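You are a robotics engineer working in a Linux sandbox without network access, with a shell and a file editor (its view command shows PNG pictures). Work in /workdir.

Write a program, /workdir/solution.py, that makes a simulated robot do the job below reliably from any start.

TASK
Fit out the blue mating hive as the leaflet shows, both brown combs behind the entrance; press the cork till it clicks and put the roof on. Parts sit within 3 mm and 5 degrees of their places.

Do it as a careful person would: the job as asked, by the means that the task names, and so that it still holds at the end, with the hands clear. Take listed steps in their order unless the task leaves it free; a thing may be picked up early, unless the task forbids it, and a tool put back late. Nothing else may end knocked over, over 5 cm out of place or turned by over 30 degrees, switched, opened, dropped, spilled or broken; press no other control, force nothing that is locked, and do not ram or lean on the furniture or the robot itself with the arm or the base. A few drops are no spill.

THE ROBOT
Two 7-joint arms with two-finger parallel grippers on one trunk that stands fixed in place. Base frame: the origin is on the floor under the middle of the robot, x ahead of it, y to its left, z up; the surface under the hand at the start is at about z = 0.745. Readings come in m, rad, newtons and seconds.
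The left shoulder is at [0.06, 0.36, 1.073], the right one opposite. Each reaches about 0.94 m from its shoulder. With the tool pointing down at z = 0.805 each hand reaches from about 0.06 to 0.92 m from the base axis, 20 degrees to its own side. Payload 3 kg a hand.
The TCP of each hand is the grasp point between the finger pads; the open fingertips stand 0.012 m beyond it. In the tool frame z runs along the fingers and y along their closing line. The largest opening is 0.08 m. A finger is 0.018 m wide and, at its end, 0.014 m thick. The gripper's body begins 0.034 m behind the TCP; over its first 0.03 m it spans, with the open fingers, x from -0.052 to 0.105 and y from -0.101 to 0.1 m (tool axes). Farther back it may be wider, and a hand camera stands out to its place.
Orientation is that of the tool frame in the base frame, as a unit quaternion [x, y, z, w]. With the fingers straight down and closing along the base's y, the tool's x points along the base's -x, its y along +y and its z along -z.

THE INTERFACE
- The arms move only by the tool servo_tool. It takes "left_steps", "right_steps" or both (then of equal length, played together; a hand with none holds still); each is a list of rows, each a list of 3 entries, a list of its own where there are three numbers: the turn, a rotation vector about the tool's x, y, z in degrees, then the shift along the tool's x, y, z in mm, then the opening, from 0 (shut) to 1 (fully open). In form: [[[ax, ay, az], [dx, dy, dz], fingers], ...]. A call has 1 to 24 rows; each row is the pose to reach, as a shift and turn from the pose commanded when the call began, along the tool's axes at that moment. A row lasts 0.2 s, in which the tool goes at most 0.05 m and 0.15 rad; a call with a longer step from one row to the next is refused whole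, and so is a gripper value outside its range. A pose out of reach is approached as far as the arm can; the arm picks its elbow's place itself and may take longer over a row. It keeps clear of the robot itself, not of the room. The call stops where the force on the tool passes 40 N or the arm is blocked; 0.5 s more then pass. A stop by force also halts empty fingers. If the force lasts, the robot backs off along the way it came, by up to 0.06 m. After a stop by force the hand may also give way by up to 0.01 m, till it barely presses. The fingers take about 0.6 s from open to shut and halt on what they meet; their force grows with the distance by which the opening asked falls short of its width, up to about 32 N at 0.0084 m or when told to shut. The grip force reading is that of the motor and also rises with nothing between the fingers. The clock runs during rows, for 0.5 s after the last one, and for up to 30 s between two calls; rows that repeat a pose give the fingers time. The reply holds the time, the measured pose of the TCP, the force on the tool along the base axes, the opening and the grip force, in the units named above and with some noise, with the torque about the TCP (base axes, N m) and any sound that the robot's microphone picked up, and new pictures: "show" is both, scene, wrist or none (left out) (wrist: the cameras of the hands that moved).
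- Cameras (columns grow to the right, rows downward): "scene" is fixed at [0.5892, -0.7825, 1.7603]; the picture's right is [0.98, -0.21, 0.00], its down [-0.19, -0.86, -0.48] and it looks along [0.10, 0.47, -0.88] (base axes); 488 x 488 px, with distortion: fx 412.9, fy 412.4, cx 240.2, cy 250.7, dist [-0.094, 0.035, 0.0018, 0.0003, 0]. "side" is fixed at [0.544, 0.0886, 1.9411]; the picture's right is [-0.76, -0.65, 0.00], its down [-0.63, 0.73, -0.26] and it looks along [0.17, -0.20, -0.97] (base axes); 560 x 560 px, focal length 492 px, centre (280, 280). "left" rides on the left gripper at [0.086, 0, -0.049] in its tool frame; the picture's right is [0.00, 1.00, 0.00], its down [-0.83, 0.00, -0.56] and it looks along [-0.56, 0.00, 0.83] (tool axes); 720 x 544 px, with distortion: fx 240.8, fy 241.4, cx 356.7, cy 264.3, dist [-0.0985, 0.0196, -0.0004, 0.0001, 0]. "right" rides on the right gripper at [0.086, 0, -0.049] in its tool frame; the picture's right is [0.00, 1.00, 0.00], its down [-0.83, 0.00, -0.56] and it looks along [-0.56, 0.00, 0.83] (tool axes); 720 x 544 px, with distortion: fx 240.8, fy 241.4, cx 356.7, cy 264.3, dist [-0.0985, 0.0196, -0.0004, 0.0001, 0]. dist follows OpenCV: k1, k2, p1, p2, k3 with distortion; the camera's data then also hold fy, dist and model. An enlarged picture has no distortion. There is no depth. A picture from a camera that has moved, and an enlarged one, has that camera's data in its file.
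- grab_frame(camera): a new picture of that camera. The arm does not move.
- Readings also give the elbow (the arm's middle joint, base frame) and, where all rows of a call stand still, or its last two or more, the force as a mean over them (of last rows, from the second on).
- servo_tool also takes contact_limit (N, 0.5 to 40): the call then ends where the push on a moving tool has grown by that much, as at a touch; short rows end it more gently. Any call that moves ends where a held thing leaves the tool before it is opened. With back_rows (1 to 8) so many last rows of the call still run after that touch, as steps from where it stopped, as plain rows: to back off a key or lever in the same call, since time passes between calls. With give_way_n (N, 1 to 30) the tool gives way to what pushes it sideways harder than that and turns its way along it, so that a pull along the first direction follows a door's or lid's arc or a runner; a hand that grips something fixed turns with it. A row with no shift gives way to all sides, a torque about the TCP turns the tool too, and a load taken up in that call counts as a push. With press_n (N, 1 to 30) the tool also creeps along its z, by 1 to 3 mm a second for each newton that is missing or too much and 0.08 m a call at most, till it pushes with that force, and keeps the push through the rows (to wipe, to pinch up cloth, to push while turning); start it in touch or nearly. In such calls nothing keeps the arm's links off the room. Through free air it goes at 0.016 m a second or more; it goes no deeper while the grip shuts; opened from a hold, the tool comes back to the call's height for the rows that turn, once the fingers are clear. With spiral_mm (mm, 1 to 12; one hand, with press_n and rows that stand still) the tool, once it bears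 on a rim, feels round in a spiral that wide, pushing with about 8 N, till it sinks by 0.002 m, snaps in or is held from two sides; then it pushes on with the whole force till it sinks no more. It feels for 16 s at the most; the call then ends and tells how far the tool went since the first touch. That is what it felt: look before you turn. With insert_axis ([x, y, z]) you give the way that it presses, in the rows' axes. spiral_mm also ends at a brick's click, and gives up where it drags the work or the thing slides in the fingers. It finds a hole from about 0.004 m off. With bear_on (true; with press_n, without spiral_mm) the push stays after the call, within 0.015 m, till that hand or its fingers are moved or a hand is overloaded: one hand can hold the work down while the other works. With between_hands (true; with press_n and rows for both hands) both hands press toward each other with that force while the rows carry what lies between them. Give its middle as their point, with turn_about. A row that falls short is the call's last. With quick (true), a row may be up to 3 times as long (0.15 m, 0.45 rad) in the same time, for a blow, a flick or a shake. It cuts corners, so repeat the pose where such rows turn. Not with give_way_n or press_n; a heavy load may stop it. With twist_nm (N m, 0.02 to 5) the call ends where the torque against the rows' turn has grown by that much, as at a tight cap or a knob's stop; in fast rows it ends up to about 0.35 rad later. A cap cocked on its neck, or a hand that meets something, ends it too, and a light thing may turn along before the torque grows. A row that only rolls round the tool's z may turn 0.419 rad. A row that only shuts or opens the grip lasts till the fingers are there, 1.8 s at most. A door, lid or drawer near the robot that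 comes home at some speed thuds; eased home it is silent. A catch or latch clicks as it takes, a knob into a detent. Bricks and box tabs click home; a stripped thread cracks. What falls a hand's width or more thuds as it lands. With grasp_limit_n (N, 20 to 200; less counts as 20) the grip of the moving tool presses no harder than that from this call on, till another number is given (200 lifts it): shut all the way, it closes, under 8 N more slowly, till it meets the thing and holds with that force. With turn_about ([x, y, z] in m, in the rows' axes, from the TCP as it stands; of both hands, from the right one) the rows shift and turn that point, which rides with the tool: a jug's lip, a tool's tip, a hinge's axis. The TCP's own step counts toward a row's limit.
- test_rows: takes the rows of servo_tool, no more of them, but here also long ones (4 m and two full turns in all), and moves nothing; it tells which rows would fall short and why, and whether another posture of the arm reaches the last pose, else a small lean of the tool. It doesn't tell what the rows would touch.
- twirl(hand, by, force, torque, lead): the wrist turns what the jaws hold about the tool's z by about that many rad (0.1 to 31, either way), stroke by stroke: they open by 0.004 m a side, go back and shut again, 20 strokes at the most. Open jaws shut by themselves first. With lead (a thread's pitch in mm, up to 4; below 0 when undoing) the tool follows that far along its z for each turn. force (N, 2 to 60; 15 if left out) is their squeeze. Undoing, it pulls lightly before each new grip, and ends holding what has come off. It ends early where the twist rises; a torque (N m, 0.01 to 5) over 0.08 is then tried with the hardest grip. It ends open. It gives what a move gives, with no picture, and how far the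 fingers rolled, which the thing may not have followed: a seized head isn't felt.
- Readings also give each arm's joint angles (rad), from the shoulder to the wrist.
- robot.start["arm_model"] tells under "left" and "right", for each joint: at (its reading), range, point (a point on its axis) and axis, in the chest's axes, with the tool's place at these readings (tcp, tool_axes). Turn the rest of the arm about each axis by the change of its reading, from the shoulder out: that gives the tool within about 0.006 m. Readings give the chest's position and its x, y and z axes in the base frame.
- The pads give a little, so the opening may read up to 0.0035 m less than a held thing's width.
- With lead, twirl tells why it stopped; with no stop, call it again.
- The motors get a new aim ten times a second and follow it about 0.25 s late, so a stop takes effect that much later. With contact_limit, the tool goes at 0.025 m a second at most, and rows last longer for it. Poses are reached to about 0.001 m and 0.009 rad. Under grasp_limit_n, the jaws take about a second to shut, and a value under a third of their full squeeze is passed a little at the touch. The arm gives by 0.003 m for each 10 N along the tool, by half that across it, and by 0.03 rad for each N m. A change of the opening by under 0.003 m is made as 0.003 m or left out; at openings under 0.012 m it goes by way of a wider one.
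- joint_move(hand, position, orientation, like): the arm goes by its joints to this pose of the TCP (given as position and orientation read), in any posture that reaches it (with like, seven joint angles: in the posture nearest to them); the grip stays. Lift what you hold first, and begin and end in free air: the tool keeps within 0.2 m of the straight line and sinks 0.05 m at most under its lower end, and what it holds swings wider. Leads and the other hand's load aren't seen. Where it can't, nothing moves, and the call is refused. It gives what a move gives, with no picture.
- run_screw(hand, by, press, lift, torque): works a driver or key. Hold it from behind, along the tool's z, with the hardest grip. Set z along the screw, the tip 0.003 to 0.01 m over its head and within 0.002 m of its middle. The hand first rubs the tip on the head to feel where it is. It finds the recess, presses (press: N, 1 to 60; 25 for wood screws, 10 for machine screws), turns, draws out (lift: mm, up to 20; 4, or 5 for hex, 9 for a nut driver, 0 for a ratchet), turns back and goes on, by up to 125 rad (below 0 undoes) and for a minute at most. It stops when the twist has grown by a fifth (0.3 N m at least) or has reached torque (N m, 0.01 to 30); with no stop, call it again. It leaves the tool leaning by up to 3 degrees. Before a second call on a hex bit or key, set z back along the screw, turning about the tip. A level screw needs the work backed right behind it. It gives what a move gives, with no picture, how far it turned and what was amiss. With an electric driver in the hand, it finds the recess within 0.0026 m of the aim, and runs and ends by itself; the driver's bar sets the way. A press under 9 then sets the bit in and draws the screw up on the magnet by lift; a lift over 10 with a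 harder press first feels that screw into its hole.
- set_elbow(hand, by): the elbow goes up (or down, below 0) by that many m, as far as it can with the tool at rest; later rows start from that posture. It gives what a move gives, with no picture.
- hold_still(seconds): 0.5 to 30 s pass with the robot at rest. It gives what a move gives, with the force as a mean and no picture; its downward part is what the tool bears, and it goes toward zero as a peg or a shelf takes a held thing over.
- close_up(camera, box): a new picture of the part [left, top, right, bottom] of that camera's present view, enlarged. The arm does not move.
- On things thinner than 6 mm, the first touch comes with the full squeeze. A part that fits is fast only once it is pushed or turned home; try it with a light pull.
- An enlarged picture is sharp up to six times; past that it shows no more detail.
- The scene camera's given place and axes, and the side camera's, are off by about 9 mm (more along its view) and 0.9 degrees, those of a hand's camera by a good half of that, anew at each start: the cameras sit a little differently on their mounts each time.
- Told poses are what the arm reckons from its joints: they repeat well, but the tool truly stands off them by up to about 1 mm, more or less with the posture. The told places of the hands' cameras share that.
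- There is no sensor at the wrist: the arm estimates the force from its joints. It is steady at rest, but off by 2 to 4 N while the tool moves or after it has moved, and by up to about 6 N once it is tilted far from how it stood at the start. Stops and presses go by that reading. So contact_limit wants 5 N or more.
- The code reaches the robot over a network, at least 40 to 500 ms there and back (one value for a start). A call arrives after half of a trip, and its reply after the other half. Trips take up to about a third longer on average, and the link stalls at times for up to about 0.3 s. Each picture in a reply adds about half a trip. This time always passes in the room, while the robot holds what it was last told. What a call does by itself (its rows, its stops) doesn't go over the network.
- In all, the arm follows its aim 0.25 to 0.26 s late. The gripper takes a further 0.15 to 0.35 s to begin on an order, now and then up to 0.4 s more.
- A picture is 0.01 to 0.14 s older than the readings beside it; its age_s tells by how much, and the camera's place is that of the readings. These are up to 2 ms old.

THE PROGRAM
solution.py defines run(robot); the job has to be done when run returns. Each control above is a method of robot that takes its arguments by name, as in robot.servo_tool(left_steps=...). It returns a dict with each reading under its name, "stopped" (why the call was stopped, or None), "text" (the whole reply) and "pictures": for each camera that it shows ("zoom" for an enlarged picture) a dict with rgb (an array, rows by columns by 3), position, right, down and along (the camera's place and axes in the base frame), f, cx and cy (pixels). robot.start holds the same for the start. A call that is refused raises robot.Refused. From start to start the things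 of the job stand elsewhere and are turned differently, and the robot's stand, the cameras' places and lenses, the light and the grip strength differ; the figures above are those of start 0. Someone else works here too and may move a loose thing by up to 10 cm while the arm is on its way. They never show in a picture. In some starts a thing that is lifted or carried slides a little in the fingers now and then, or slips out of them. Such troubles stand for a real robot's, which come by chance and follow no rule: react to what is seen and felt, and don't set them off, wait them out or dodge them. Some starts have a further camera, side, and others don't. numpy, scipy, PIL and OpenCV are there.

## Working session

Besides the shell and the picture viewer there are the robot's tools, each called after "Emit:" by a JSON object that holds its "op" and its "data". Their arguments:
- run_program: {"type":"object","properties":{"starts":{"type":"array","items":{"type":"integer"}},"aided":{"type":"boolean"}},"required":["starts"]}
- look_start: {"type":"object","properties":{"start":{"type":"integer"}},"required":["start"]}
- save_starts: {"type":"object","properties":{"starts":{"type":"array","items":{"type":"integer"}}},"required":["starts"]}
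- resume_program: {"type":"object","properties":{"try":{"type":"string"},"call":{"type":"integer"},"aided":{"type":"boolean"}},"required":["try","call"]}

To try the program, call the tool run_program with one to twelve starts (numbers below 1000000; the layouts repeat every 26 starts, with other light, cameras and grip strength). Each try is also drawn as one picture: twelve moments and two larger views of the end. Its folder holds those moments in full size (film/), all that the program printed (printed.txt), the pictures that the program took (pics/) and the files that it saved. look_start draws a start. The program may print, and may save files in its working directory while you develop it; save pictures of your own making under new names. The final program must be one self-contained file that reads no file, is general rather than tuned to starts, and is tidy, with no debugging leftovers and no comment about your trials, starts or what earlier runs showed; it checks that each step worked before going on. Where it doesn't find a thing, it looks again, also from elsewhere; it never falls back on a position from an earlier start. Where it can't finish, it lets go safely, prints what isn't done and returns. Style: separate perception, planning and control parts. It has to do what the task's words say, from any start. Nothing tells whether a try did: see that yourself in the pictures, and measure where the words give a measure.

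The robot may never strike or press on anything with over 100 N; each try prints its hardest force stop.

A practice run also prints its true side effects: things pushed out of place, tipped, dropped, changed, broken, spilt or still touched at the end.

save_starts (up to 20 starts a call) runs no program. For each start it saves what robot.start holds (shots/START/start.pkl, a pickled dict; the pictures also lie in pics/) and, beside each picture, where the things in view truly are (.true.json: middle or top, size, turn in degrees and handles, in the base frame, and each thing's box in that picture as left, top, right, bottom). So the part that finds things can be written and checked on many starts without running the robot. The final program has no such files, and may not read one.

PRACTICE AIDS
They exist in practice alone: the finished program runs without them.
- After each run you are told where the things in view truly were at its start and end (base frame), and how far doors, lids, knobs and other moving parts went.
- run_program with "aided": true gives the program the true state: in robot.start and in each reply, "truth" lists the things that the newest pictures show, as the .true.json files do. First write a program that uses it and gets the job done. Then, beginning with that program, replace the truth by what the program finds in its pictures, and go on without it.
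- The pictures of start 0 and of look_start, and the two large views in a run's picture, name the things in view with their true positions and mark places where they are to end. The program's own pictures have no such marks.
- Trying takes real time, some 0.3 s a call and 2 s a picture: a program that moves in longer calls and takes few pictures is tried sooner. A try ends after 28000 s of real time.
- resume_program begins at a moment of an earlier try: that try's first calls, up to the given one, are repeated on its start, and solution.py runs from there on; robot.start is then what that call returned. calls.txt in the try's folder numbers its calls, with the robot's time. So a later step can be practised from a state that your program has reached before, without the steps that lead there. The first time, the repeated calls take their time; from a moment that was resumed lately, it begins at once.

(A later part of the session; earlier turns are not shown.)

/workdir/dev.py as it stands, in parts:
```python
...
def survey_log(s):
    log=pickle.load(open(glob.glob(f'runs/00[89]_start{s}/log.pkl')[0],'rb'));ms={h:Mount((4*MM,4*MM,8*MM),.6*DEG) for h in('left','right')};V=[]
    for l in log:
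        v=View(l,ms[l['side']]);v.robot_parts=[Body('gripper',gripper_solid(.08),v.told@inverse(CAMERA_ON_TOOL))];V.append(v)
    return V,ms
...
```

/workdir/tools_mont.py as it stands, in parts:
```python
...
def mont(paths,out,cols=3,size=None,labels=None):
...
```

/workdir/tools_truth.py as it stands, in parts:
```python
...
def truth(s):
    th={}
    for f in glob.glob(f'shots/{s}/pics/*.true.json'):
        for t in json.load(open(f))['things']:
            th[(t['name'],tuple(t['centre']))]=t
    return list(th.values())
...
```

```bash
cd /workdir && cat src/c_fitting.py src/d_finding.py
```

```text
# ======================================================================================
# Perception, part 1: colours, camera views and fitting solids to the edges in pictures
# ======================================================================================


def ramp(value, start, end):
    return np.clip((value - start) / (end - start), 0, 1)


def likeness(material, rgb):
    """How much (0 to 1) each pixel looks like the material; None where colour tells nothing."""
    if material not in COLOURS:
        return None
    hue_middle, hue_spread, (saturation_from, saturation_to) = COLOURS[material]
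    hsv = cv2.cvtColor(np.asarray(rgb, np.float32).reshape(-1, 1, 3), cv2.COLOR_RGB2HSV).reshape(rgb.shape)
    off = np.abs((hsv[..., 0] - hue_middle + 180) % 360 - 180)
    return (ramp(off, hue_spread * 1.3, hue_spread * 0.8) * ramp(hsv[..., 1], saturation_from, saturation_to)
            * ramp(hsv[..., 2], 8, 20))


class Mount:
    """How a camera truly sits, against its told place: a shift and a turn in its own axes."""

    def __init__(self, shift_doubt, turn_doubt):
        self.error = np.zeros(6)
        self.doubt = np.r_[shift_doubt, [turn_doubt] * 3]

    @property
    def correction(self):
        return pose(rot(self.error[3:]), self.error[:3])


class View:
    """A picture with its camera, and the robot's own parts that may stand in it."""

    def __init__(self, picture, mount):
        self.rgb = np.asarray(picture["rgb"])[..., :3]
        left, _, right = np.linalg.svd(np.column_stack([picture[axis] for axis in ("right", "down", "along")]))
        self.told = pose(left @ right, picture["position"])
        self.focal = float(picture["f"])
        self.centre = np.array([picture["cx"], picture["cy"]], float)
        self.size = np.array(self.rgb.shape[1::-1])
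        if picture.get("dist") is not None:
            lens = np.array([[self.focal, 0, self.centre[0] - 0.5],
                             [0, picture.get("fy", self.focal), self.centre[1] - 0.5], [0, 0, 1]])
            plain = lens.copy()
            plain[1, 1] = self.focal
            self.rgb = cv2.undistort(self.rgb, lens, np.asarray(picture["dist"], float), None, plain)
        self.smooth = cv2.GaussianBlur(self.rgb.astype(np.float32), (0, 0), 0.8)
        self.mount, self.robot_parts, self.masks = mount, [], {}

    def slopes(self):
        """The brightness slopes (to the right, downward) in each pixel's most telling colour, evened for noise."""
        root = np.sqrt(self.smooth + 20)
        both = np.stack([cv2.Sobel(root, cv2.CV_32F, *order) * 3 for order in ((1, 0), (0, 1))], axis=-1)
        return np.take_along_axis(both, (both ** 2).sum(3).argmax(2)[..., None, None], 2)[:, :, 0]

    def grain(self):
        """The slope that noise and wood grain alone make in this picture."""
        return float(np.percentile(np.linalg.norm(self.slopes[::3, ::3], axis=2), 35))

    def edges(self):
        """The pixels that lie on edges, a step along the edge from each, and how plain they are."""
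        whole = (self.slopes * 10).astype(np.int16)
        least = 15 + 15 * self.grain
        rows, columns = np.nonzero(cv2.Canny(whole[..., 0].copy(), whole[..., 1].copy(), least, least, L2gradient=True))
        slopes = self.slopes[rows, columns]
        plainness = ramp(np.linalg.norm(slopes, axis=1), 1.5 + 1.5 * self.grain, 10 + 3 * self.grain)
        return np.column_stack([columns, rows]) + 0.5, unit(slopes[:, ::-1] * (-1, 1)), plainness

    @property
    def camera(self):
        return self.told @ self.mount.correction

    def mask(self, material):
        if material not in self.masks:
            self.masks[material] = likeness(material, self.smooth)
        return self.masks[material]

    def project(self, points):
        local = apply(inverse(self.camera), points)
        return self.focal * local[..., :2] / np.maximum(local[..., 2:], 1e-3) + self.centre

    def rays(self, pixels):
        flat = (np.asarray(pixels, float) - self.centre) / self.focal
        return unit(np.concatenate([flat, np.ones(flat.shape[:-1] + (1,))], axis=-1)) @ self.camera[:3, :3].T

    def on_level(self, pixels, height):
        rays, origin = self.rays(pixels), self.camera[:3, 3]
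        return origin + rays * (height - origin[2]) / np.minimum(rays[..., 2:], -1e-3)

    def inside(self, pixels, margin=0):
        return np.all((pixels > margin) & (pixels < self.size - margin), axis=-1)

    def sample(self, image, pixels):
        grid = (pixels.reshape(-1, 1, 2) - 0.5).astype(np.float32)
        values = [cv2.remap(image, part, None, cv2.INTER_LINEAR, borderMode=cv2.BORDER_REPLICATE)
                  for part in np.array_split(grid, len(grid) // 30000 + 1)]
        return np.concatenate(values).reshape(pixels.shape[:-1] + image.shape[2:])

    def pixel_size(self, point):
        return max(apply(inverse(self.camera), point)[2], 0.02) / self.focal


@dataclass
class Outline:
    """Points on those edges of a body that a view should show."""
    local: np.ndarray        # in the body's frame
    normal: np.ndarray       # across the edge, in the picture
    materials: np.ndarray    # on the edge's two sides
    own: np.ndarray          # whether each side is the body itself
    edge: np.ndarray
    share: np.ndarray

    def select(self, chosen):
        return Outline(*(values[chosen] for values in vars(self).values()))


def outline(body, view, others, count=350):
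    solid, eye = body.solid, view.camera[:3, 3]
    ends = solid.points[solid.edge_ends]
    facing = np.einsum("esk,ek->es", solid.edge_normals, apply(inverse(body.pose), eye) - ends.mean(1)) > 0
    gentle = (solid.edge_normals[:, 0] * solid.edge_normals[:, 1]).sum(1) > 0.9
    ahead = (apply(inverse(view.camera) @ body.pose, ends)[..., 2] > 0.01).all(1)
    edges = np.flatnonzero(np.where(gentle, facing[:, 0] != facing[:, 1], facing.any(1)) & ahead)
    tips = view.project(apply(body.pose, ends[edges]))
    lengths = np.minimum(np.linalg.norm(tips[:, 1] - tips[:, 0], axis=1), 3000)
    counts = np.where(lengths < 3, 0, np.ceil(lengths / max(4.0, lengths.sum() / (3 * count)))).astype(int)
    which = np.repeat(np.arange(len(edges)), counts)
    share = (np.arange(len(which)) - np.repeat(np.cumsum(counts) - counts, counts) + 0.5) / counts[which]
    edge = edges[which]
    local = ends[edge, 0] + share[:, None] * (ends[edge, 1] - ends[edge, 0])
    normal = unit(tips[which, 1] - tips[which, 0]) @ np.array([[0.0, 1], [-1, 0]])
    points = apply(body.pose, local)
    pixels = view.project(points)
    seen = view.inside(pixels, 4)
    local, normal, edge, share, points, pixels = (x[seen] for x in (local, normal, edge, share, points, pixels))

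    sides = np.concatenate([pixels - 0.3 * normal, pixels + 0.3 * normal])
    hits = cast(eye, view.rays(sides), [body, *others, *view.robot_parts])
    length, face, material, owner = (x.reshape(2, len(pixels), *x.shape[1:]).swapaxes(0, 1) for x in hits)
    behind = np.minimum(length, 9.0) - np.linalg.norm(points - eye, axis=1)[:, None]
    slack = 0.6 * MM + 2 * view.pixel_size(body.middle)
    visible = ((owner == 0) & (np.abs(behind) < slack)).any(1) & (behind > -slack).all(1)
    real = ((material[:, 0] != material[:, 1]) | ((face[:, 0] * face[:, 1]).sum(1) < 0.9)
            | (behind.max(1) > 2 * slack))
    clear = (material != "robot").all(1) | (body.name == "gripper")
    return Outline(local, normal, material, owner == 0, edge, share).select(visible & real & clear)


def find_edges(view, pixels, shape, reach):
    """Search across each expected edge; gives how far off (px) the likeliest edge lies, and how plain it is."""
    steps = np.arange(-int(reach) - 4, int(reach) + 5)
    along = shape.normal @ np.array([[0.0, 1], [-1, 0]])
    grid = pixels[:, None] + steps[:, None] * shape.normal[:, None]
    profile = sum(view.sample(view.smooth, grid + side * along[:, None]) for side in (-1.5, 0, 1.5)) / 3
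    slope = np.linalg.norm(profile[:, 2:] - profile[:, :-2], axis=2) / 2
    contrast = slope / np.sqrt(profile[:, 1:-1].max(2) + 20) * 12
    peak = (slope[:, 2:-2] >= slope[:, 1:-3]) & (slope[:, 2:-2] > slope[:, 3:-1])
    strength = np.where(peak & view.inside(grid[:, 3:-3], 2), contrast[:, 2:-2], 0)
    plainness = ramp(strength, 0.5 + 1.2 * view.grain, 3 + 2.5 * view.grain)
    for material in set(shape.materials.ravel()):
        rows = np.flatnonzero((shape.materials == material).any(1))
        like = likeness(material, profile[rows])
        if like is not None:
            before, after = np.maximum(like[:, :-6], like[:, 1:-5]), np.maximum(like[:, 5:-1], like[:, 6:])
            expected = shape.materials[rows] == material
            for side, seen in enumerate((before, after)):
                plainness[rows] *= np.where(expected[:, side, None], 0.1 + 0.9 * seen, 1 - 0.7 * seen)
    score = plainness * np.minimum(strength, 25) ** 0.4 * np.exp(-0.5 * (steps[3:-3] / (0.7 * reach)) ** 2)
    rows, best = np.arange(len(pixels)), score.argmax(1)
    left, middle, right = (slope[rows, best + k] for k in (1, 2, 3))
    fraction = np.clip(0.5 * (left - right) / np.minimum(left - 2 * middle + right, -1e-6), -0.5, 0.5)
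    return steps[best + 3] + fraction, plainness[rows, best]


@dataclass
class Estimate:
    """A body being fitted: the pose expected of it and how far it may stand off that (shift, turn)."""
    body: Body
    doubt: np.ndarray
    axes: np.ndarray = field(default_factory=lambda: np.eye(3))
    views: list = None
    support: float = 0.0
    points: int = 0
    spread: np.ndarray = None

    def __post_init__(self):
        self.expected = self.body.pose.copy()
        self.body = self.body.at(self.body.pose.copy())


def doubt(xy_mm, z_mm, tilt_deg, yaw_deg):
    return np.array([xy_mm * MM, xy_mm * MM, z_mm * MM, tilt_deg * DEG, tilt_deg * DEG, yaw_deg * DEG])


def edge_equations(view, body, shape, targets):
    """Residuals (px) of outline points against found edges, with derivatives by body pose and camera mount."""
    camera, points = view.camera, apply(body.pose, shape.local)
    local = apply(inverse(camera), points)
    residual = ((view.project(points) - targets) * shape.normal).sum(1)
    flat = local[:, :2] / local[:, 2:]
    by_local = np.column_stack([shape.normal, -(shape.normal * flat).sum(1)]) * view.focal / local[:, 2:]
    by_point = by_local @ camera[:3, :3].T
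    by_body = np.hstack([by_point, np.cross(points - body.middle, by_point)])
    return residual, by_body, -np.hstack([by_local, np.cross(local, by_local)])


def fit(estimates, views, others=(), reaches_mm=(4, 2, 1, 0.6), mounts=(), count=350):
    """Move the bodies (and the given camera mounts) till their edges lie on those in the views."""
    size = 6 * (len(estimates) + len(mounts))
    for reach_mm in reaches_mm:
        matches = []
        for index, estimate in enumerate(estimates):
            body = estimate.body
            around = [e.body for e in estimates if e is not estimate] + [o for o in others if o.name != body.name]
            for view in estimate.views or views:
                shape = outline(body, view, around, count)
                if len(shape.local):
                    reach = float(np.clip(reach_mm * MM / view.pixel_size(body.middle), 2.5, 60))
                    pixels = view.project(apply(body.pose, shape.local))
                    offset, weight = find_edges(view, pixels, shape, reach)
                    matches.append((index, view, shape, pixels + offset[:, None] * shape.normal, weight, reach))
        for tolerance in (0.6, 0.4, 0.3, 0.25):
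            normal, gradient = np.zeros((size, size)), np.zeros(size)
            for index, view, shape, targets, weight, reach in matches:
                residual, by_body, by_mount = edge_equations(view, estimates[index].body, shape, targets)
                jacobian = np.zeros((len(residual), size))
                jacobian[:, 6 * index:6 * index + 6] = by_body
                if view.mount in mounts:
                    at = 6 * (len(estimates) + list(mounts).index(view.mount))
                    jacobian[:, at:at + 6] = by_mount
                scale = max(tolerance * reach, 0.8)
                weights = weight / (1 + (residual / scale) ** 2) ** 2 / (2 * scale) ** 2
                normal += jacobian.T @ (jacobian * weights[:, None])
                gradient += jacobian.T @ (residual * weights)
            for index, estimate in enumerate(estimates):
                block, axes = slice(6 * index, 6 * index + 6), np.kron(np.eye(2), estimate.axes)
                stiffness = axes @ np.diag(estimate.doubt ** -2.0) @ axes.T
                body = estimate.body
                off = np.r_[body.middle - apply(estimate.expected, body.solid.centre),
                            rotvec(body.pose[:3, :3] @ estimate.expected[:3, :3].T)]
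                normal[block, block] += stiffness
                gradient[block] += stiffness @ off
            for index, mount in enumerate(mounts, len(estimates)):
                block = slice(6 * index, 6 * index + 6)
                normal[block, block] += np.diag(mount.doubt ** -2.0)
                gradient[block] += mount.error / mount.doubt ** 2
            step = -np.linalg.solve(normal, gradient).reshape(-1, 6)
            for estimate, change in zip(estimates, step):
                middle = estimate.body.middle
                estimate.body.pose = pose(rot(change[3:]), middle + change[:3]) @ shift(*-middle) @ estimate.body.pose
            for mount, change in zip(mounts, step[len(estimates):]):
                mount.error = mount.error + change
    spreads = np.sqrt(np.diag(np.linalg.inv(normal))).reshape(-1, 6)
    for index, estimate in enumerate(estimates):
        agreed, total = 0.0, 0
        for owner, view, shape, targets, weight, _ in matches:
            if owner == index:
                residual = edge_equations(view, estimate.body, shape, targets)[0]
                limit = max(1.3, 0.45 * MM / view.pixel_size(estimate.body.middle))
                agreed, total = agreed + (weight * (np.abs(residual) < limit)).sum(), total + len(residual)
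        estimate.support, estimate.points, estimate.spread = agreed / max(total, 1), total, spreads[index]
    return matches
# ======================================================================================
# Perception, part 2: guessing where a thing is, and picking the guess that fits
# ======================================================================================

WORK_AREA = np.array([[0.42, -0.9], [1.1, 0.55]])
DIRECTIONS = 12


@functools.lru_cache(maxsize=None)
def level_edges(solid):
    """Points on the rims of a solid's level top faces, and the rims' directions."""
    normals = solid.edge_normals
    rims = (normals[..., 2].max(1) > 0.99) & (normals[..., 2].min(1) < 0.9)
    ends, outward = solid.points[solid.edge_ends[rims]], unit(normals[rims].sum(1) * (1, 1, 0))
    lengths = np.linalg.norm(ends[:, 1] - ends[:, 0], axis=1)
    along = (np.arange(140) + 0.5) / 140 * lengths.sum()
    edge = np.searchsorted(np.cumsum(lengths), along)
    share = (np.cumsum(lengths)[edge] - along) / lengths[edge]
    points, outward = ends[edge, 0] + share[:, None] * (ends[edge, 1] - ends[edge, 0]), outward[edge]
    bare = solid.gaps(points + 0.3 * MM * (EZ - outward), MM) > 0
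    bare &= solid.gaps(points + 0.3 * MM * (outward + 0.03 * EZ), MM) > 0
    return points[bare], np.arctan2(outward[bare, 0], -outward[bare, 1])


def edge_evidence(view, level, corner, shape, step):
    """A plan of the edges in a view, one layer for each direction, as if they all lay at this level."""
    pixels, tangents, plainness = view.edges
    points = view.on_level(pixels, level)
    way = view.on_level(pixels + tangents, level) - points
    layers = np.arctan2(way[:, 1], way[:, 0]) / np.pi * DIRECTIONS
    cells = np.rint((points[:, :2] - corner) / step).astype(int)
    inside = np.all((cells >= 0) & (cells < shape), axis=1)
    evidence = np.zeros((DIRECTIONS, *shape), np.float32)
    for rounded in (np.floor, np.ceil):
        index = (rounded(layers[inside]).astype(int) % DIRECTIONS, *cells[inside].T)
        np.maximum.at(evidence, index, plainness[inside])
    wide = np.array([cv2.blur(cv2.dilate(layer, np.ones((3, 3))), (3, 3)) for layer in evidence])
    return wide - 0.8 * np.array([cv2.blur(layer, (11, 11)) for layer in wide])


def scan(kind, view, base, count):
    """Upright poses at which the rims of the thing's level faces lie on edges of the picture."""
    points, angles = level_edges(kind.solid)
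    radius = np.linalg.norm(points[:, :2], axis=1).max()
    step = float(np.clip(radius / 30, 1.5 * MM, 4 * MM))
    seen = view.on_level(np.array(list(itertools.product(*zip((0, 0), view.size)))), base)[:, :2]
    low, high = np.clip(seen.min(0), *WORK_AREA), np.clip(seen.max(0), *WORK_AREA)
    rim, shape = int(radius / step) + 2, ((high - low) / step).astype(int) + 1
    levels = np.round(points[:, 2] / step) * step
    evidence = {level: edge_evidence(view, base + level, low - rim * step, shape + 2 * rim, step)
                for level in set(levels)}
    yaws = np.arange(0, 2 * np.pi / kind.spins, max(1.5 * step / radius, 2 * np.pi / ROUND * (kind.spins == ROUND)))
    scores = np.zeros((len(yaws), *shape), np.float32)
    for score, yaw in zip(scores, yaws):
        cells = np.rint(points @ rot(EZ, yaw).T / step).astype(int) + rim
        layers = np.rint((angles + yaw) / np.pi * DIRECTIONS).astype(int) % DIRECTIONS
        for (x, y, _), layer, level in zip(cells, layers, levels):
            score += evidence[level][layer, x:x + shape[0], y:y + shape[1]]
    peaks = np.argwhere(scores == ndimage.maximum_filter(scores, 7, mode=("wrap", "nearest", "nearest")))
    peaks = peaks[np.argsort(-scores[tuple(peaks.T)])[:count]]
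    return [(scores[k, x, y] / len(points), upright(*(low + step * np.array([x, y])), base, yaws[k]))
            for k, x, y in peaks]
```

```bash
cd /workdir && cat src/f_kinematics.py src/g1_room.py src/h_arm.py; cat dev.py t_survey.py build.py
```

```text
# ======================================================================================
# Planning, part 1: what the arms can reach, and paths for the tool
# ======================================================================================

DOWN = np.diag([-1.0, 1, -1])
MOST_TWIST = 150 * DEG


def wrap(angle):
    return (angle + np.pi) % (2 * np.pi) - np.pi


def tool_pose(position, heading, direction=-EZ):
    """The tool pointing in a direction; at heading 0 and straight down, its camera looks ahead."""
    return pose(align(-EZ, direction) @ rot(EZ, heading) @ DOWN, position)


def heading_of(tools):
    return np.arctan2(-tools[..., 1, 0] - tools[..., 0, 1], tools[..., 1, 1] - tools[..., 0, 0])


def lean_of(tools):
    return np.arccos(np.clip(-tools[..., 2, 2], -1, 1))


def capped(vectors, longest):
    return vectors * np.minimum(1, longest / np.maximum(np.linalg.norm(vectors, axis=-1, keepdims=True), 1e-9))


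class Chain:
    """The joints of one arm."""

    def __init__(self, start, side):
        model, chest = start["arm_model"][side], pose(np.array(start["chest axes"]).T, start["chest position"])
        self.points, self.axes = apply(chest, model["point"]), unit(np.array(model["axis"]) @ chest[:3, :3].T)
        self.tool = chest @ pose(Rotation.from_matrix(np.array(model["tool_axes"]).T).as_matrix(), model["tcp"])
        self.at, limits = np.array(model["at"]), np.array(model["range"])
        self.low, self.high = limits[:, 0] + 0.1, limits[:, 1] - 0.1
        self.shoulder = self.points[0]
        self.middle_twist = (heading_of(self.tool) - self.bearing(self.tool[:3, 3])
                             + np.sign(self.axes[6, 2]) * (limits[6].mean() - self.at[6]))

    def bearing(self, points):
        return np.arctan2(points[..., 1] - self.shoulder[1], points[..., 0] - self.shoulder[0])

    def span(self, points):
        return np.linalg.norm((points - self.shoulder)[..., :2], axis=-1)

    def twist(self, tools):
        """How far the wrist's last joint stands off the middle of its range."""
        return wrap(heading_of(tools) - self.bearing(tools[..., :3, 3]) - self.middle_twist)

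    def forward(self, joints):
        """The tool's axes and place, and each joint's axis and point, for many postures."""
        turn, offset, axes, points = np.tile(np.eye(3), (len(joints), 1, 1)), np.zeros((len(joints), 3)), [], []
        for axis, point, change in zip(self.axes, self.points, (joints - self.at).T):
            axes.append(turn @ axis)
            points.append(turn @ point + offset)
            turn = turn @ Rotation.from_rotvec(change[:, None] * axis).as_matrix()
            offset = points[-1] - turn @ point
        return turn @ self.tool[:3, :3], turn @ self.tool[:3, 3] + offset, np.stack(axes, 1), np.stack(points, 1)

    def solve(self, tools, spare=6 * MM):
        """Which of these tool poses the arm can take with some reach to spare, and its joints' points there."""
        goals = tools[:, :3, 3] + spare * unit(tools[:, :3, 3] - 0.2 * tools[:, :3, 2] - self.shoulder)
        joints = np.tile(self.at, (len(tools), 1))
        joints[:, 0] += np.sign(self.axes[0, 2]) * (self.bearing(goals) - self.bearing(self.tool[:3, 3]))
        joints[:, 6] += np.sign(self.axes[6, 2]) * (self.twist(tools) - self.twist(self.tool))
        willing = np.array([1, 1, 0.4, 1, 1, 1, 1])
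        for _ in range(30):
            turn, place, axes, points = self.forward(np.clip(joints, self.low, self.high, out=joints))
            miss = goals - place
            slant = Rotation.from_matrix(tools[:, :3, :3] @ turn.transpose(0, 2, 1)).as_rotvec()
            jacobian = np.concatenate([np.cross(axes, place[:, None] - points), 0.3 * axes], axis=2) * willing[:, None]
            error = np.hstack([capped(miss, 0.06), 0.3 * capped(slant, 0.2)])
            pull = np.linalg.solve(jacobian.transpose(0, 2, 1) @ jacobian + 3e-4 * np.eye(6), error[..., None])
            joints += capped((jacobian @ pull)[..., 0] * willing, 0.5)
        close = (np.linalg.norm(miss, axis=1) < 1 * MM) & (np.linalg.norm(slant, axis=1) < 0.4 * DEG)
        return close & (np.abs(self.twist(tools)) < MOST_TWIST), points

    def sweep(self, start, end, pivot=np.zeros(3)):
        """A way between two tool poses that turns within the wrist's range, the pivot going straight."""
        ends = np.array([start, end])
        first, last = self.twist(ends) + self.bearing(ends[:, :3, 3]) + self.middle_twist

        def at(share):
            direction = (1 - share) * start[:3, 2] + share * end[:3, 2]
            result = tool_pose((1 - share) * apply(start, pivot) + share * apply(end, pivot),
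                               first + share * (last - first), direction)
            return result @ shift(*-pivot)
        return at


def eased(way, stride=40 * MM):
    """Rows along a way (a function from 0..1 to poses) that start and end gently."""
    samples = [way(share) for share in np.linspace(0, 1, 13)]
    longest = max(max(distance(a, b) / stride, angle_between(a, b) / 0.125) for a, b in zip(samples, samples[1:]))
    count = int(np.ceil(1.5 * 12 * longest)) + 1
    return [way(share * share * (3 - 2 * share)) for share in np.arange(1, count + 1) / count]


def line(start, end, stride=30 * MM):
    return eased(functools.partial(between, start, end), stride)


def creep(start, end, stride):
    """Rows at an even pace."""
    count = int(np.ceil(max(distance(start, end) / stride, angle_between(start, end) / (1.5 * DEG), 1)))
    return [between(start, end, k / count) for k in range(1, count + 1)]
# ======================================================================================
# Planning, part 2: room to move and places to look from
# ======================================================================================

CLEAR_LEVEL = TABLE + 0.125     # nothing on the table is taller


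class Relief:
    """The height of what stands on the table, on a millimetre grid."""
    CORNER, SIZE = np.array([0.3, -1.0]), np.array([900, 1800])

    def __init__(self, bodies, floor=TABLE):
        self.maps = {0: np.full(self.SIZE, floor, np.float32)}
        for body in bodies:
            for piece in body.solid.pieces:
                self.add(piece, body.pose)

    def cells(self, points):
        return np.clip(np.rint((points[..., :2] - self.CORNER) / MM).astype(int), 0, self.SIZE - 1)

    def add(self, piece, at):
        cells = self.cells(apply(at, piece.points))
        window = tuple(slice(low, high + 1) for low, high in zip(cells.min(0), cells.max(0)))
        grid = np.stack(np.mgrid[window], axis=-1) * MM + self.CORNER
        normals = piece.normals @ at[:3, :3].T
        under = normals[:, 2] < -1e-6
        levels = ((piece.offsets + normals @ at[:3, 3] - grid @ normals[:, :2].T)
                  / np.where(under, normals[:, 2], np.maximum(normals[:, 2], 1e-6)))
        top, bottom = levels[..., ~under].min(2), levels[..., under].max(2)
        self.maps[0][window] = np.maximum(self.maps[0][window], np.where(top >= bottom, top, 0))

    def under(self, points, margin_mm=0):
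        """The greatest height within a margin of each point."""
        if margin_mm not in self.maps:
            shape = cv2.MORPH_ELLIPSE if margin_mm < 10 else cv2.MORPH_RECT
            self.maps[margin_mm] = cv2.dilate(self.maps[0], cv2.getStructuringElement(shape, (2 * margin_mm + 1,) * 2))
        cells = self.cells(points)
        return self.maps[margin_mm][cells[..., 0], cells[..., 1]]

    def rise(self, frames, points, margin_mm):
        """How far each frame has to go up for its points to be clear."""
        placed = apply_all(frames, points)
        return (self.under(placed, margin_mm) - placed[..., 2]).max(1)

    def gripper_rise(self, tools, opening):
        fingers = finger_solid(round(opening / MM)).skin(2.5 * MM)
        return np.maximum(self.rise(tools, fingers, 2) + 1 * MM, self.rise(tools, PALM.skin(10 * MM), 8) + 4 * MM)


def safe_level(arm, way, relief):
    """The height that the TCP has to keep on this way for the gripper and its load to pass over everything."""
    points = [PALM.skin(15 * MM), finger_solid(round(max(arm.width, arm.opening) / MM)).skin(10 * MM)]
    if arm.held:
        points.append(apply(arm.held.pose, arm.held.solid.skin(10 * MM)))
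    tools = np.array([way(share) for share in np.linspace(0, 1, 40)])
    return float((tools[:, 2, 3] + relief.rise(tools, np.vstack(points), 12)).max()) + 15 * MM


def at_least(tool, level):
    return moved(tool, EZ * max(level - tool[2, 3], 0))


def viewpoint(arm, target, heading, height):
    """A tool pose in reach from which the camera sees the target, as nearly as may be from that side and height."""
    tools, costs = [], []
    for turn, ahead, aside, scale in itertools.product(np.arange(-180, 180, 20) * DEG, (0.4, 0.15, 0.7),
                                                       (0, -0.45, 0.45), (1, 1.4, 1.9)):
        eye = target + rot(EZ, heading + turn) @ np.array([-ahead, aside, 1]) * height * scale
        tool = tool_pose(eye, heading + turn) @ shift(*-CAMERA_ON_TOOL[:3, 3])
        tools.append(at_least(tool, CLEAR_LEVEL + 30 * MM))
        costs.append(abs(turn) * 1.5 + abs(ahead - 0.4) * 2 + abs(aside) * 1.5 + (scale - 1) * 2)
    tools = np.array(tools)
    costs = np.where(arm.chain.solve(tools)[0] & (tools[:, 0, 3] > 0.4), costs, np.inf)
    return tools[costs.argmin()] if np.isfinite(costs.min()) else None


def parking_pose(arm):
    return tool_pose(arm.chain.shoulder + (0.33, np.copysign(0.2, arm.chain.shoulder[1]), 0), 0)
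# ======================================================================================
# Control, part 1: one arm with its gripper and camera
# ======================================================================================

WIDEST = 80 * MM
MOST_ROWS = 24
CAMERA_ON_TOOL = pose(np.array([[0, 1, 0], [-0.8275, 0, -0.5614], [-0.5614, 0, 0.8275]]).T, (0.08635, 0, -0.0484))


class Setback(Exception):
    """A step went wrong in a way that another try may mend."""


class Arm:
    def __init__(self, robot, side):
        self.robot, self.side = robot, side
        self.chain = Chain(robot.start, side)
        self.lens = robot.start["pictures"][side]
        self.mount = Mount((4 * MM, 4 * MM, 8 * MM), 0.6 * DEG)
        self.read(robot.start)
        self.aim, self.opening = self.tool, WIDEST
        self.held = None        # a Body in the tool's frame
        self.grasp = None

    def read(self, reply):
        turn = Rotation.from_quat(reply[self.side + "_orientation"]).as_matrix()
        self.tool = pose(turn, reply[self.side + "_position"])
        self.width = reply[self.side + "_width"]
        self.force = np.array(reply[self.side + "_ft_force"])
        self.reply = reply

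    @property
    def gripper(self):
        return Body("gripper", gripper_solid(self.width), self.tool)

    @property
    def load(self):
        return self.held.at(self.tool @ self.held.pose) if self.held else None

    @property
    def holding(self):
        """Whether the jaws stand as far apart as the thing between them is wide."""
        return self.held is not None and abs(self.width - self.grasp.width) < min(4 * MM, 0.75 * self.grasp.width)

    def play(self, poses, **options):
        """Lead the tool through these poses; tells whether it was stopped on the way."""
        for first in range(0, len(poses), MOST_ROWS):
            part, back = poses[first:first + MOST_ROWS], inverse(self.aim)
            rows = [[(rotvec(back @ step) / DEG).tolist(), ((back @ step)[:3, 3] / MM).tolist(),
                     float(self.opening / WIDEST)] for step in part]
            try:
                self.read(self.robot.servo_tool(**{self.side + "_steps": rows}, **options))
            except self.robot.Refused as refusal:
                raise Setback(f"the {self.side} arm refused a move: {refusal}") from refusal
            short = distance(self.tool, part[-1]) > 8 * MM or angle_between(self.tool, part[-1]) > 4 * DEG
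            if self.reply["stopped"] or short:
                self.aim = self.tool
                return True
            self.aim = part[-1]
        return False

    def move(self, poses):
        """A move through free air."""
        if self.play(poses):
            raise Setback(f"the {self.side} arm did not get there: {self.reply['stopped'] or 'out of reach'}")

    def feel(self, poses, limit=8):
        """A slow move that ends at a touch; tells whether there was one."""
        return self.play(poses, contact_limit=limit)

    def set_fingers(self, opening):
        self.opening = float(np.clip(opening, 0, WIDEST))
        self.play([self.aim])

    def look(self, points=None, margin=12 * MM):
        """An enlarged picture around these points, or of all that lies above the fingers."""
        size = np.array(self.lens["rgb"].shape[1::-1])
        low, high = size * (0.16, 0), size * (0.84, 0.68)
        if points is not None:
            local = apply(inverse(self.tool @ CAMERA_ON_TOOL @ self.mount.correction), points)
            flat = capped(local[:, :2] / np.maximum(local[:, 2:], 0.01), 1.6)
            radius = (flat ** 2).sum(1, keepdims=True)
            bend = self.lens.get("dist", (0, 0))
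            pixels = self.lens["f"] * flat * (1 + bend[0] * radius + bend[1] * radius ** 2)
            pixels += (self.lens["cx"], self.lens["cy"])
            rim = self.lens["f"] * margin / max(np.median(local[:, 2]), 0.05)
            low, high = np.clip(pixels.min(0) - rim, 0, size), np.clip(pixels.max(0) + rim, 0, size)
        half = np.maximum((high - low) / 2, size / 12)
        middle = np.clip((low + high) / 2, half, size - half)
        corners = [int(value) for value in (*(middle - half), *(middle + half))]
        view = View(self.robot.close_up(camera=self.side, box=corners)["pictures"]["zoom"], self.mount)
        self.tool = view.told @ inverse(CAMERA_ON_TOOL)
        view.robot_parts = [self.gripper]
        return view
"""development helpers: load the source parts, draw overlays, fit shape parameters"""
import glob,json,os,pickle,sys,time
from PIL import Image, ImageDraw
from tools_mont import mont
for _f in sorted(glob.glob('/workdir/src/*.py')): exec(compile(open(_f).read(),_f,'exec'))
from base import load
np.set_printoptions(suppress=True,linewidth=170,precision=3)
TOLD=pose(np.array([[0,1,0],[-0.8275,0,-0.5614],[-0.5614,0,0.8275]]).T,(0.08635,0,-0.0484))
def picview(path,mount,opening=0.08):
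    v=View(load(path),mount)
    v.tool=v.told@inverse(TOLD)
    if opening is not None: v.robot_parts=[Body('gripper',gripper_solid(opening),v.tool)]
    return v
def draw(view,bodies,others=(),scale=1,edges=True,crop=False):
    im=cv2.resize(view.rgb,None,fx=scale,fy=scale,interpolation=cv2.INTER_CUBIC).copy();allp=[]
    for b in bodies:
        s=outline(b,view,[o for o in list(bodies)+list(others) if o is not b and o.name!=b.name],1500)
        if not len(s.local): continue
        px=view.project(apply(b.pose,s.local));allp.append(px)
        off,w=find_edges(view,px,s,3)
        for p,o,ww in zip(px,off,w):
            c=(0,255,0) if abs(o)<1.3 and ww>0.3 else (255,0,255)
            cv2.circle(im,tuple(int(round(a*16)) for a in (p*scale-0.5)),12,c,-1,cv2.LINE_AA,4)
    if crop and allp:
        a=np.vstack(allp)*scale;lo=np.maximum(a.min(0)-20,0).astype(int);hi=(a.max(0)+20).astype(int);im=im[lo[1]:hi[1],lo[0]:hi[0]]
    return im
def fit_shape(build,params,items,mounts=(),free=None,reaches=(2,1.5,1,0.7,0.5,0.5),sd=3):
    """items: list of (Estimate, views, others); all share the solid build(params)"""
    free=free or list(params);p0=dict(params);params=dict(params)
    for reach_mm in reaches:
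        solid=build(params);D=[]
        for k in free:
            q=dict(params);q[k]+=0.01;D.append((build(q).points-solid.points)/0.01)
        D=np.array(D);n=len(free);size=n+6*len(items)+6*len(mounts);M=[]
        for i,(e,views,others) in enumerate(items):
            e.body.solid=solid
            for v in views:
                s=outline(e.body,v,others,1200)
                if not len(s.local):continue
                reach=max(2.5,reach_mm*MM/v.pixel_size(e.body.middle));px=v.project(apply(e.body.pose,s.local))
                off,w=find_edges(v,px,s,reach);en=solid.edge_ends[s.edge]
                dl=D[:,en[:,0]]*(1-s.share)[None,:,None]+D[:,en[:,1]]*s.share[None,:,None]
                M.append((i,v,s,px+off[:,None]*s.normal,w,reach,dl))
        for it in range(5):
            N=np.zeros((size,size));g=np.zeros(size)
            for i,v,s,t,w,reach,dl in M:
                b=items[i][0].body;r,jb,jm=edge_equations(v,b,s,t);J=np.zeros((len(r),size))
                J[:,:n]=np.einsum('pnk,nk->np',dl,jb[:,:3]@b.pose[:3,:3]);J[:,n+6*i:n+6*i+6]=jb
                if v.mount in mounts: a=n+6*len(items)+6*list(mounts).index(v.mount);J[:,a:a+6]=jm
                sc=max(0.4*reach,1);W=w/(1+(r/sc)**2)**2/(2*sc)**2;N+=J.T@(J*W[:,None]);g+=J.T@(r*W)
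            N[:n,:n]+=np.eye(n)/sd**2;g[:n]+=np.array([params[k]-p0[k] for k in free])/sd**2
            for i,(e,_,_) in enumerate(items):
                bl=slice(n+6*i,n+6*i+6);ax=np.kron(np.eye(2),e.axes);S=ax@np.diag(e.doubt**-2.)@ax.T
                off=np.r_[e.body.middle-apply(e.expected,e.body.solid.centre),rotvec(e.body.pose[:3,:3]@e.expected[:3,:3].T)]
                N[bl,bl]+=S;g[bl]+=S@off
            for i,m in enumerate(mounts):
                bl=slice(n+6*len(items)+6*i,n+6*len(items)+6*i+6);N[bl,bl]+=np.diag(m.doubt**-2.);g[bl]+=m.error/m.doubt**2
            st=-np.linalg.solve(N,g)
            for k,d in zip(free,st):params[k]+=d
            for m in M: m[2].local=m[2].local+np.einsum('pnk,p->nk',m[6],st[:n])
            for (e,_,_),c in zip(items,st[n:].reshape(-1,6)):
                mid=e.body.middle;e.body.pose=pose(rot(c[3:]),mid+c[:3])@shift(*-mid)@e.body.pose
            for m,c in zip(mounts,st[n+6*len(items):].reshape(-1,6)):m.error=m.error+c
    sds=np.sqrt(np.diag(np.linalg.inv(N)))
    print(', '.join(f'{k}={params[k]:.2f}({s:.2f})' for k,s in zip(free,sds)))
    for e,_,_ in items: e.body.solid=build(params)
    return params
def show(T): return f'{(T[:3,3]*1000).round(1)} yaw {yaw_of(T)/DEG:.2f} tilt {tilt_of(T)/DEG:.2f}'
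def showm(m): return f'{(m.error[:3]*1000).round(2)} {(m.error[3:]/DEG).round(3)}'
NAMES={'hive':'mating hive body','frame board':'frame board','roof board':'hive roof board','feeder':'hive feeder','fondant':'bee fondant','excluder':'queen excluder','gate':'entrance gate','inner cover':'inner cover','cell holder':'queen cell holder','cork':'feed hole cork','roof':'hive roof','brown':'brown comb frame','yellow':'yellow foundation frame'}
from tools_truth import truth
EXTRA={(1,'roof board'):(.773,.157,-73),(1,'frame board'):(.73,-.545,-90),(2,'roof board'):(.805,.155,-82),(4,'roof board'):(.772,.133,-85),(8,'roof board'):(.85,.27,-90),(8,'frame board'):(.78,-.445,-90),(9,'roof board'):(.791,.234,-87),(9,'frame board'):(.735,-.433,-87),(10,'frame board'):(.78,-.445,-90),(3,'frame board'):(.735,-.499,-91),(4,'frame board'):(.73,-.545,-90)}
def true_of(s,name):
    r=[t for t in truth(s) if t['name']==NAMES[name if name in NAMES else name.split()[0]]]
    if not r: x,y,a=EXTRA[s,name];r=[dict(centre=[x,y,.79 if name=='frame board' else .751],yaw=a,tilt=0)]
    return r
def miss(s,name,T):
    m=apply(T,KINDS[name].solid.centre);t=min(true_of(s,name),key=lambda t:norm(m-t['centre']))
    per=360/KINDS[name].spins;dy=(np.arctan2(T[1,0],T[0,0])/DEG-t['yaw']+per/2)%per-per/2
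    return (m-t['centre'])*1000,dy,tilt_of(T)/DEG-t['tilt']
def sm(s,name,T):
    d,y,t=miss(s,name,T);return f'({d[0]:.1f},{d[1]:.1f},{d[2]:.1f}|{y:.0f},{t:.0f})'
def survey_log(s):
    log=pickle.load(open(glob.glob(f'runs/00[89]_start{s}/log.pkl')[0],'rb'));ms={h:Mount((4*MM,4*MM,8*MM),.6*DEG) for h in('left','right')};V=[]
    for l in log:
        v=View(l,ms[l['side']]);v.robot_parts=[Body('gripper',gripper_solid(.08),v.told@inverse(CAMERA_ON_TOOL))];V.append(v)
    return V,ms
SS=(0,1,2,3,4,5,7,8,9,10)
import pickle
def run(robot):
    arms={s:Arm(robot,s) for s in('left','right')};relief=Relief([],CLEAR_LEVEL);log=[]
    def travel(arm,goal):
        lv=safe_level(arm,arm.chain.sweep(arm.aim,goal),relief);a,b=at_least(arm.aim,lv),at_least(goal,lv)
        arm.move(line(arm.aim,a)+eased(arm.chain.sweep(a,b))+line(b,goal))
    def snap(arm,tag,pts=None):
        v=arm.look(pts);log.append(dict(side=arm.side,tag=tag,rgb=v.rgb,position=v.told[:3,3],right=v.told[:3,0],down=v.told[:3,1],along=v.told[:3,2],f=v.focal,cx=v.centre[0],cy=v.centre[1]))
    t=[t for t in robot.start['truth'] if t['name']=='mating hive body'][0]
    hive=body_of('hive',upright(*t['centre'][:2],TABLE,t['yaw']*DEG)@at_mm(0,12.5,0))
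    for side,other,ys in(('right','left',(-0.55,-0.3)),('left','right',(0.28,0.03))):
        arm=arms[side];travel(arms[other],parking_pose(arms[other]))
        for y in ys:
            travel(arm,viewpoint(arm,np.array([0.78,y,TABLE]),0,0.36));snap(arm,'wide')
        for h in(-65,0,65):
            b=arm.chain.bearing(hive.middle)
            travel(arm,viewpoint(arm,hive.middle,b+h*DEG,0.22));snap(arm,'hive',hive.corners)
    pickle.dump(log,open('log.pkl','wb'))
"""python3 build.py [tail.py ...]: joins src/*.py (and development tails) into solution.py"""
import glob,sys
parts=[open(f).read().strip('\n') for f in sorted(glob.glob('/workdir/src/*.py'))+sys.argv[1:]]
text='\n\n\n'.join(parts)+'\n';compile(text,'solution.py','exec')
open('/workdir/solution.py','w').write(text);print(text.count('\n'),'lines')
```

View /workdir/start0/pics/000_scene.png

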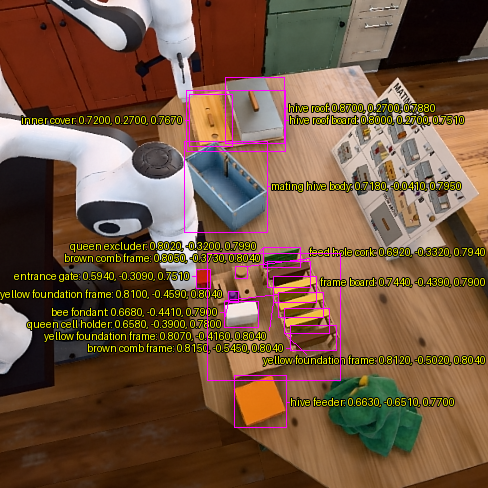

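```bash
cd /workdir && cat tools_mont.py tools_truth.py base.py t1.py; ls v shots/0 shots/0/pics runs runs/008_start0 runs/008_start0/pics | head -150; python3 -c "
from tools_truth import truth
for t in truth(0): print(t)"
```

```text
import sys
from PIL import Image, ImageDraw
def mont(paths,out,cols=3,size=None,labels=None):
    ims=[Image.open(p).convert('RGB') if isinstance(p,str) else Image.fromarray(p) for p in paths]
    if size: ims=[i.resize((size,int(i.height*size/i.width)),Image.LANCZOS) for i in ims]
    w=max(i.width for i in ims);h=max(i.height for i in ims)
    rows=(len(ims)+cols-1)//cols
    M=Image.new('RGB',(w*cols,h*rows))
    d=ImageDraw.Draw(M)
    for k,i in enumerate(ims):
        M.paste(i,((k%cols)*w,(k//cols)*h))
        lab=labels[k] if labels else (paths[k][-40:] if isinstance(paths[k],str) else str(k))
        d.text(((k%cols)*w+3,(k//cols)*h+3),lab,fill=(255,255,0))
    M.save(out)
if __name__=='__main__':
    mont(sys.argv[4:],sys.argv[1],int(sys.argv[2]),int(sys.argv[3]) or None)
import json,glob,sys,os
def truth(s):
    th={}
    for f in glob.glob(f'shots/{s}/pics/*.true.json'):
        for t in json.load(open(f))['things']:
            th[(t['name'],tuple(t['centre']))]=t
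    return list(th.values())
if __name__=='__main__':
    ss=sorted(int(x) for x in os.listdir('shots'))
    for n in ['mating hive body','hive feeder','bee fondant','entrance gate','queen cell holder','feed hole cork','queen excluder','inner cover','hive roof','hive roof board','frame board']:
        print(n)
        for s in ss:
            for t in truth(s):
                if t['name']==n: print('  ',s,t['centre'],t['yaw'],t['tilt'],t['foot_top_z'])
import numpy as np, cv2
from scipy.spatial.transform import Rotation as Rot
def down(yaw=0.0):
    c,s=np.cos(np.radians(yaw)),np.sin(np.radians(yaw))
    return np.array([[c,-s,0],[s,c,0],[0,0,1]])@np.diag([-1.,1,-1])
class Arm:
    def __init__(s,robot,hand):
        s.r=robot;s.h=hand;s.sync(robot.start);s.g=1.0
    def sync(s,r):
        s.p=np.array(r[s.h+'_position']);s.R=Rot.from_quat(r[s.h+'_orientation']).as_matrix();s.last=r
    def go(s,p,R=None,g=None,step=0.045,**kw):
        p=np.array(p,float);R=s.R if R is None else R
        if g is not None:s.g=g
        while True:
            d=s.R.T@(p-s.p);w=Rot.from_matrix(s.R.T@R).as_rotvec()
            n=int(max(1,np.ceil(np.linalg.norm(d)/step),np.ceil(np.linalg.norm(w)/0.14)))
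            m=min(n,24)
            rows=[[list(np.degrees(w)*k/n),list(d*1000*k/n),s.g] for k in range(1,m+1)]
            r=s.r.servo_tool(**{s.h+'_steps':rows},**kw)
            s.sync(r)
            if m==n or r['stopped']:
                if r['stopped']:print('stopped',r['stopped'])
                return r
def project(pic,P):
    P=np.atleast_2d(P)-pic['position']
    x=P@pic['right']/(P@pic['along']);y=P@pic['down']/(P@pic['along'])
    if 'dist' in pic and pic['dist'] is not None:
        k1,k2,p1,p2,k3=pic['dist'];r2=x*x+y*y;f=1+k1*r2+k2*r2*r2+k3*r2**3
        x,y=x*f+2*p1*x*y+p2*(r2+2*x*x),y*f+p1*(r2+2*y*y)+2*p2*x*y
    return np.stack([pic['f']*x+pic['cx'],pic.get('fy',pic['f'])*y+pic['cy']],1)
def ray(pic,uv):
    uv=np.atleast_2d(np.array(uv,float))
    K=np.array([[pic['f'],0,pic['cx']],[0,pic.get('fy',pic['f']),pic['cy']],[0,0,1]])
    n=cv2.undistortPointsIter(uv.reshape(-1,1,2),K,np.array(pic.get('dist',np.zeros(5)),float),None,None,(3,50,1e-8)).reshape(-1,2)
    return n[:,:1]*pic['right']+n[:,1:]*pic['down']+pic['along']
def onz(pic,uv,z):
    d=ray(pic,uv);return pic['position']+d*((z-pic['position'][2])/d[:,2:])
def load(path):
    import json
    from PIL import Image
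    p=json.load(open(path[:-4]+'.json'))
    for k in('position','right','down','along','dist'):
        if k in p:p[k]=np.array(p[k],float)
    p['rgb']=np.array(Image.open(path).convert('RGB'))
    return p
from dev import *
for name,base,vs in(('hive',TABLE,(1,6)),('frame board',TABLE,(0,1)),('roof board',TABLE,(5,6)),('inner cover',TABLE+BOARD,(5,6)),('roof',TABLE+BOARD,(5,6)),('cork',TABLE+.035,(0,1))):
  print(name);t=time.time()
  for s in SS:
    V,ms=survey_log(s);out=[]
    for i in vs:
        g=scan(KINDS[name],V[i],base,15)
        ok=[k for k,(sc,T) in enumerate(g) if norm(miss(s,name,T)[0][:2])<25 and abs(miss(s,name,T)[1])<9]
        bad=[sc for k,(sc,T) in enumerate(g) if k not in ok]
        out.append(f'#{ok[0]} {g[ok[0]][0]:.2f}/{bad[0]:.2f}' if ok else f'none/{bad[0]:.2f}')
    print('  ',s,*out,end=';')
  print('\n',time.time()-t)
runs:
002_start0
003_start0
004_start12
005_start12
006_start12
007_start12
008_start0
008_start1
008_start2
008_start3
008_start4
008_start5
009_start10
009_start11
009_start12
009_start6
009_start7
009_start8
009_start9

runs/008_start0:
calls.txt
film
film.png
log.pkl
pics
printed.txt
solution.py

runs/008_start0/pics:
000_left.json
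000_left.png
000_right.json
000_right.png
000_scene.json
000_scene.png
000_side.json
000_side.png
004_zoom.json
004_zoom.png
007_zoom.json
007_zoom.png
009_zoom.json
009_zoom.png
012_zoom.json
012_zoom.png
014_zoom.json
014_zoom.png
020_zoom.json
020_zoom.png
022_zoom.json
022_zoom.png
026_zoom.json
026_zoom.png
029_zoom.json
029_zoom.png
031_zoom.json
031_zoom.png

shots/0:
pics
start.pkl

shots/0/pics:
000_left.json
000_left.png
000_left.true.json
000_right.json
000_right.png
000_right.true.json
000_scene.json
000_scene.png
000_scene.true.json
000_side.json
000_side.png
000_side.true.json

v:
m.png
m12r.npy
m2.png
m3.png
x12l.npy
x12r.npy
{'name': 'mating hive body', 'centre': [0.718, -0.041, 0.795], 'size': [0.238, 0.145, 0.1], 'yaw': 115.0, 'tilt': 0, 'foot_top_z': [0.745, 0.845], 'box': [128, 153, 336, 323]}
{'name': 'yellow foundation frame', 'centre': [0.807, -0.416, 0.804], 'size': [0.018, 0.107, 0.078], 'yaw': -87.0, 'tilt': 0, 'foot_top_z': [0.765, 0.843], 'box': [-12, 267, 66, 337]}
{'name': 'brown comb frame', 'centre': [0.815, -0.545, 0.804], 'size': [0.018, 0.107, 0.078], 'yaw': -87.0, 'tilt': 0, 'foot_top_z': [0.765, 0.843], 'box': [-17, 271, 1, 340]}
{'name': 'brown comb frame', 'centre': [0.805, -0.373, 0.804], 'size': [0.018, 0.107, 0.078], 'yaw': -87.0, 'tilt': 0, 'foot_top_z': [0.765, 0.843], 'box': [18, 266, 112, 337]}
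{'name': 'yellow foundation frame', 'centre': [0.81, -0.459, 0.804], 'size': [0.018, 0.107, 0.078], 'yaw': -87.0, 'tilt': 0, 'foot_top_z': [0.765, 0.843], 'box': [-17, 267, 46, 338]}
{'name': 'yellow foundation frame', 'centre': [0.812, -0.502, 0.804], 'size': [0.018, 0.107, 0.078], 'yaw': -87.0, 'tilt': 0, 'foot_top_z': [0.765, 0.843], 'box': [-17, 269, 24, 339]}
{'name': 'queen excluder', 'centre': [0.802, -0.32, 0.799], 'size': [0.004, 0.094, 0.084], 'yaw': -87.0, 'tilt': 0, 'foot_top_z': [0.757, 0.841], 'box': [60, 267, 129, 333]}
{'name': 'hive feeder', 'centre': [0.663, -0.651, 0.77], 'size': [0.05, 0.093, 0.084], 'yaw': 127.0, 'tilt': 90, 'foot_top_z': [0.745, 0.795]}
{'name': 'bee fondant', 'centre': [0.668, -0.441, 0.79], 'size': [0.036, 0.078, 0.066], 'yaw': -93.0, 'tilt': 0, 'foot_top_z': [0.757, 0.823], 'box': [-18, 189, 22, 252]}
{'name': 'entrance gate', 'centre': [0.594, -0.309, 0.751], 'size': [0.04, 0.021, 0.052], 'yaw': -9.0, 'tilt': 66, 'foot_top_z': [0.729, 0.772], 'box': [10, 141, 84, 178]}
{'name': 'inner cover', 'centre': [0.72, 0.27, 0.767], 'size': [0.226, 0.107, 0.02], 'yaw': -90.0, 'tilt': 0, 'foot_top_z': [0.757, 0.777], 'box': [381, 201, 538, 267]}
{'name': 'queen cell holder', 'centre': [0.658, -0.39, 0.78], 'size': [0.024, 0.023, 0.047], 'yaw': -64.0, 'tilt': 0, 'foot_top_z': [0.757, 0.804], 'box': [-17, 205, 33, 223]}
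{'name': 'hive roof', 'centre': [0.87, 0.27, 0.788], 'size': [0.256, 0.138, 0.063], 'yaw': -90.0, 'tilt': 0, 'foot_top_z': [0.757, 0.82], 'box': [370, 278, 526, 349]}
{'name': 'feed hole cork', 'centre': [0.692, -0.332, 0.794], 'size': [0.03, 0.029, 0.026], 'yaw': -87.0, 'tilt': 0, 'foot_top_z': [0.781, 0.806], 'box': [37, 227, 71, 249]}
{'name': 'frame board', 'centre': [0.744, -0.439, 0.79], 'size': [0.28, 0.27, 0.09], 'yaw': -87.0, 'tilt': 0, 'foot_top_z': [0.745, 0.835], 'box': [-19, 164, 159, 342]}
{'name': 'hive roof board', 'centre': [0.8, 0.27, 0.751], 'size': [0.27, 0.29, 0.012], 'yaw': -90.0, 'tilt': 0, 'foot_top_z': [0.745, 0.757], 'box': [365, 191, 550, 334]}
```

```bash
cd /workdir && cat > t2.py <<'E'
from dev import *
ims=[];lab=[]
for s in (0,1,7,8):
    V,ms=survey_log(s)
    for i in (0,1,5):
        ims.append(V[i].rgb);lab.append(f'{s}:{i} {V[i].rgb.shape}')
mont(ims,'v/m.png',3,600,lab)
E
python3 t2.py
```

```text
(no output)
```

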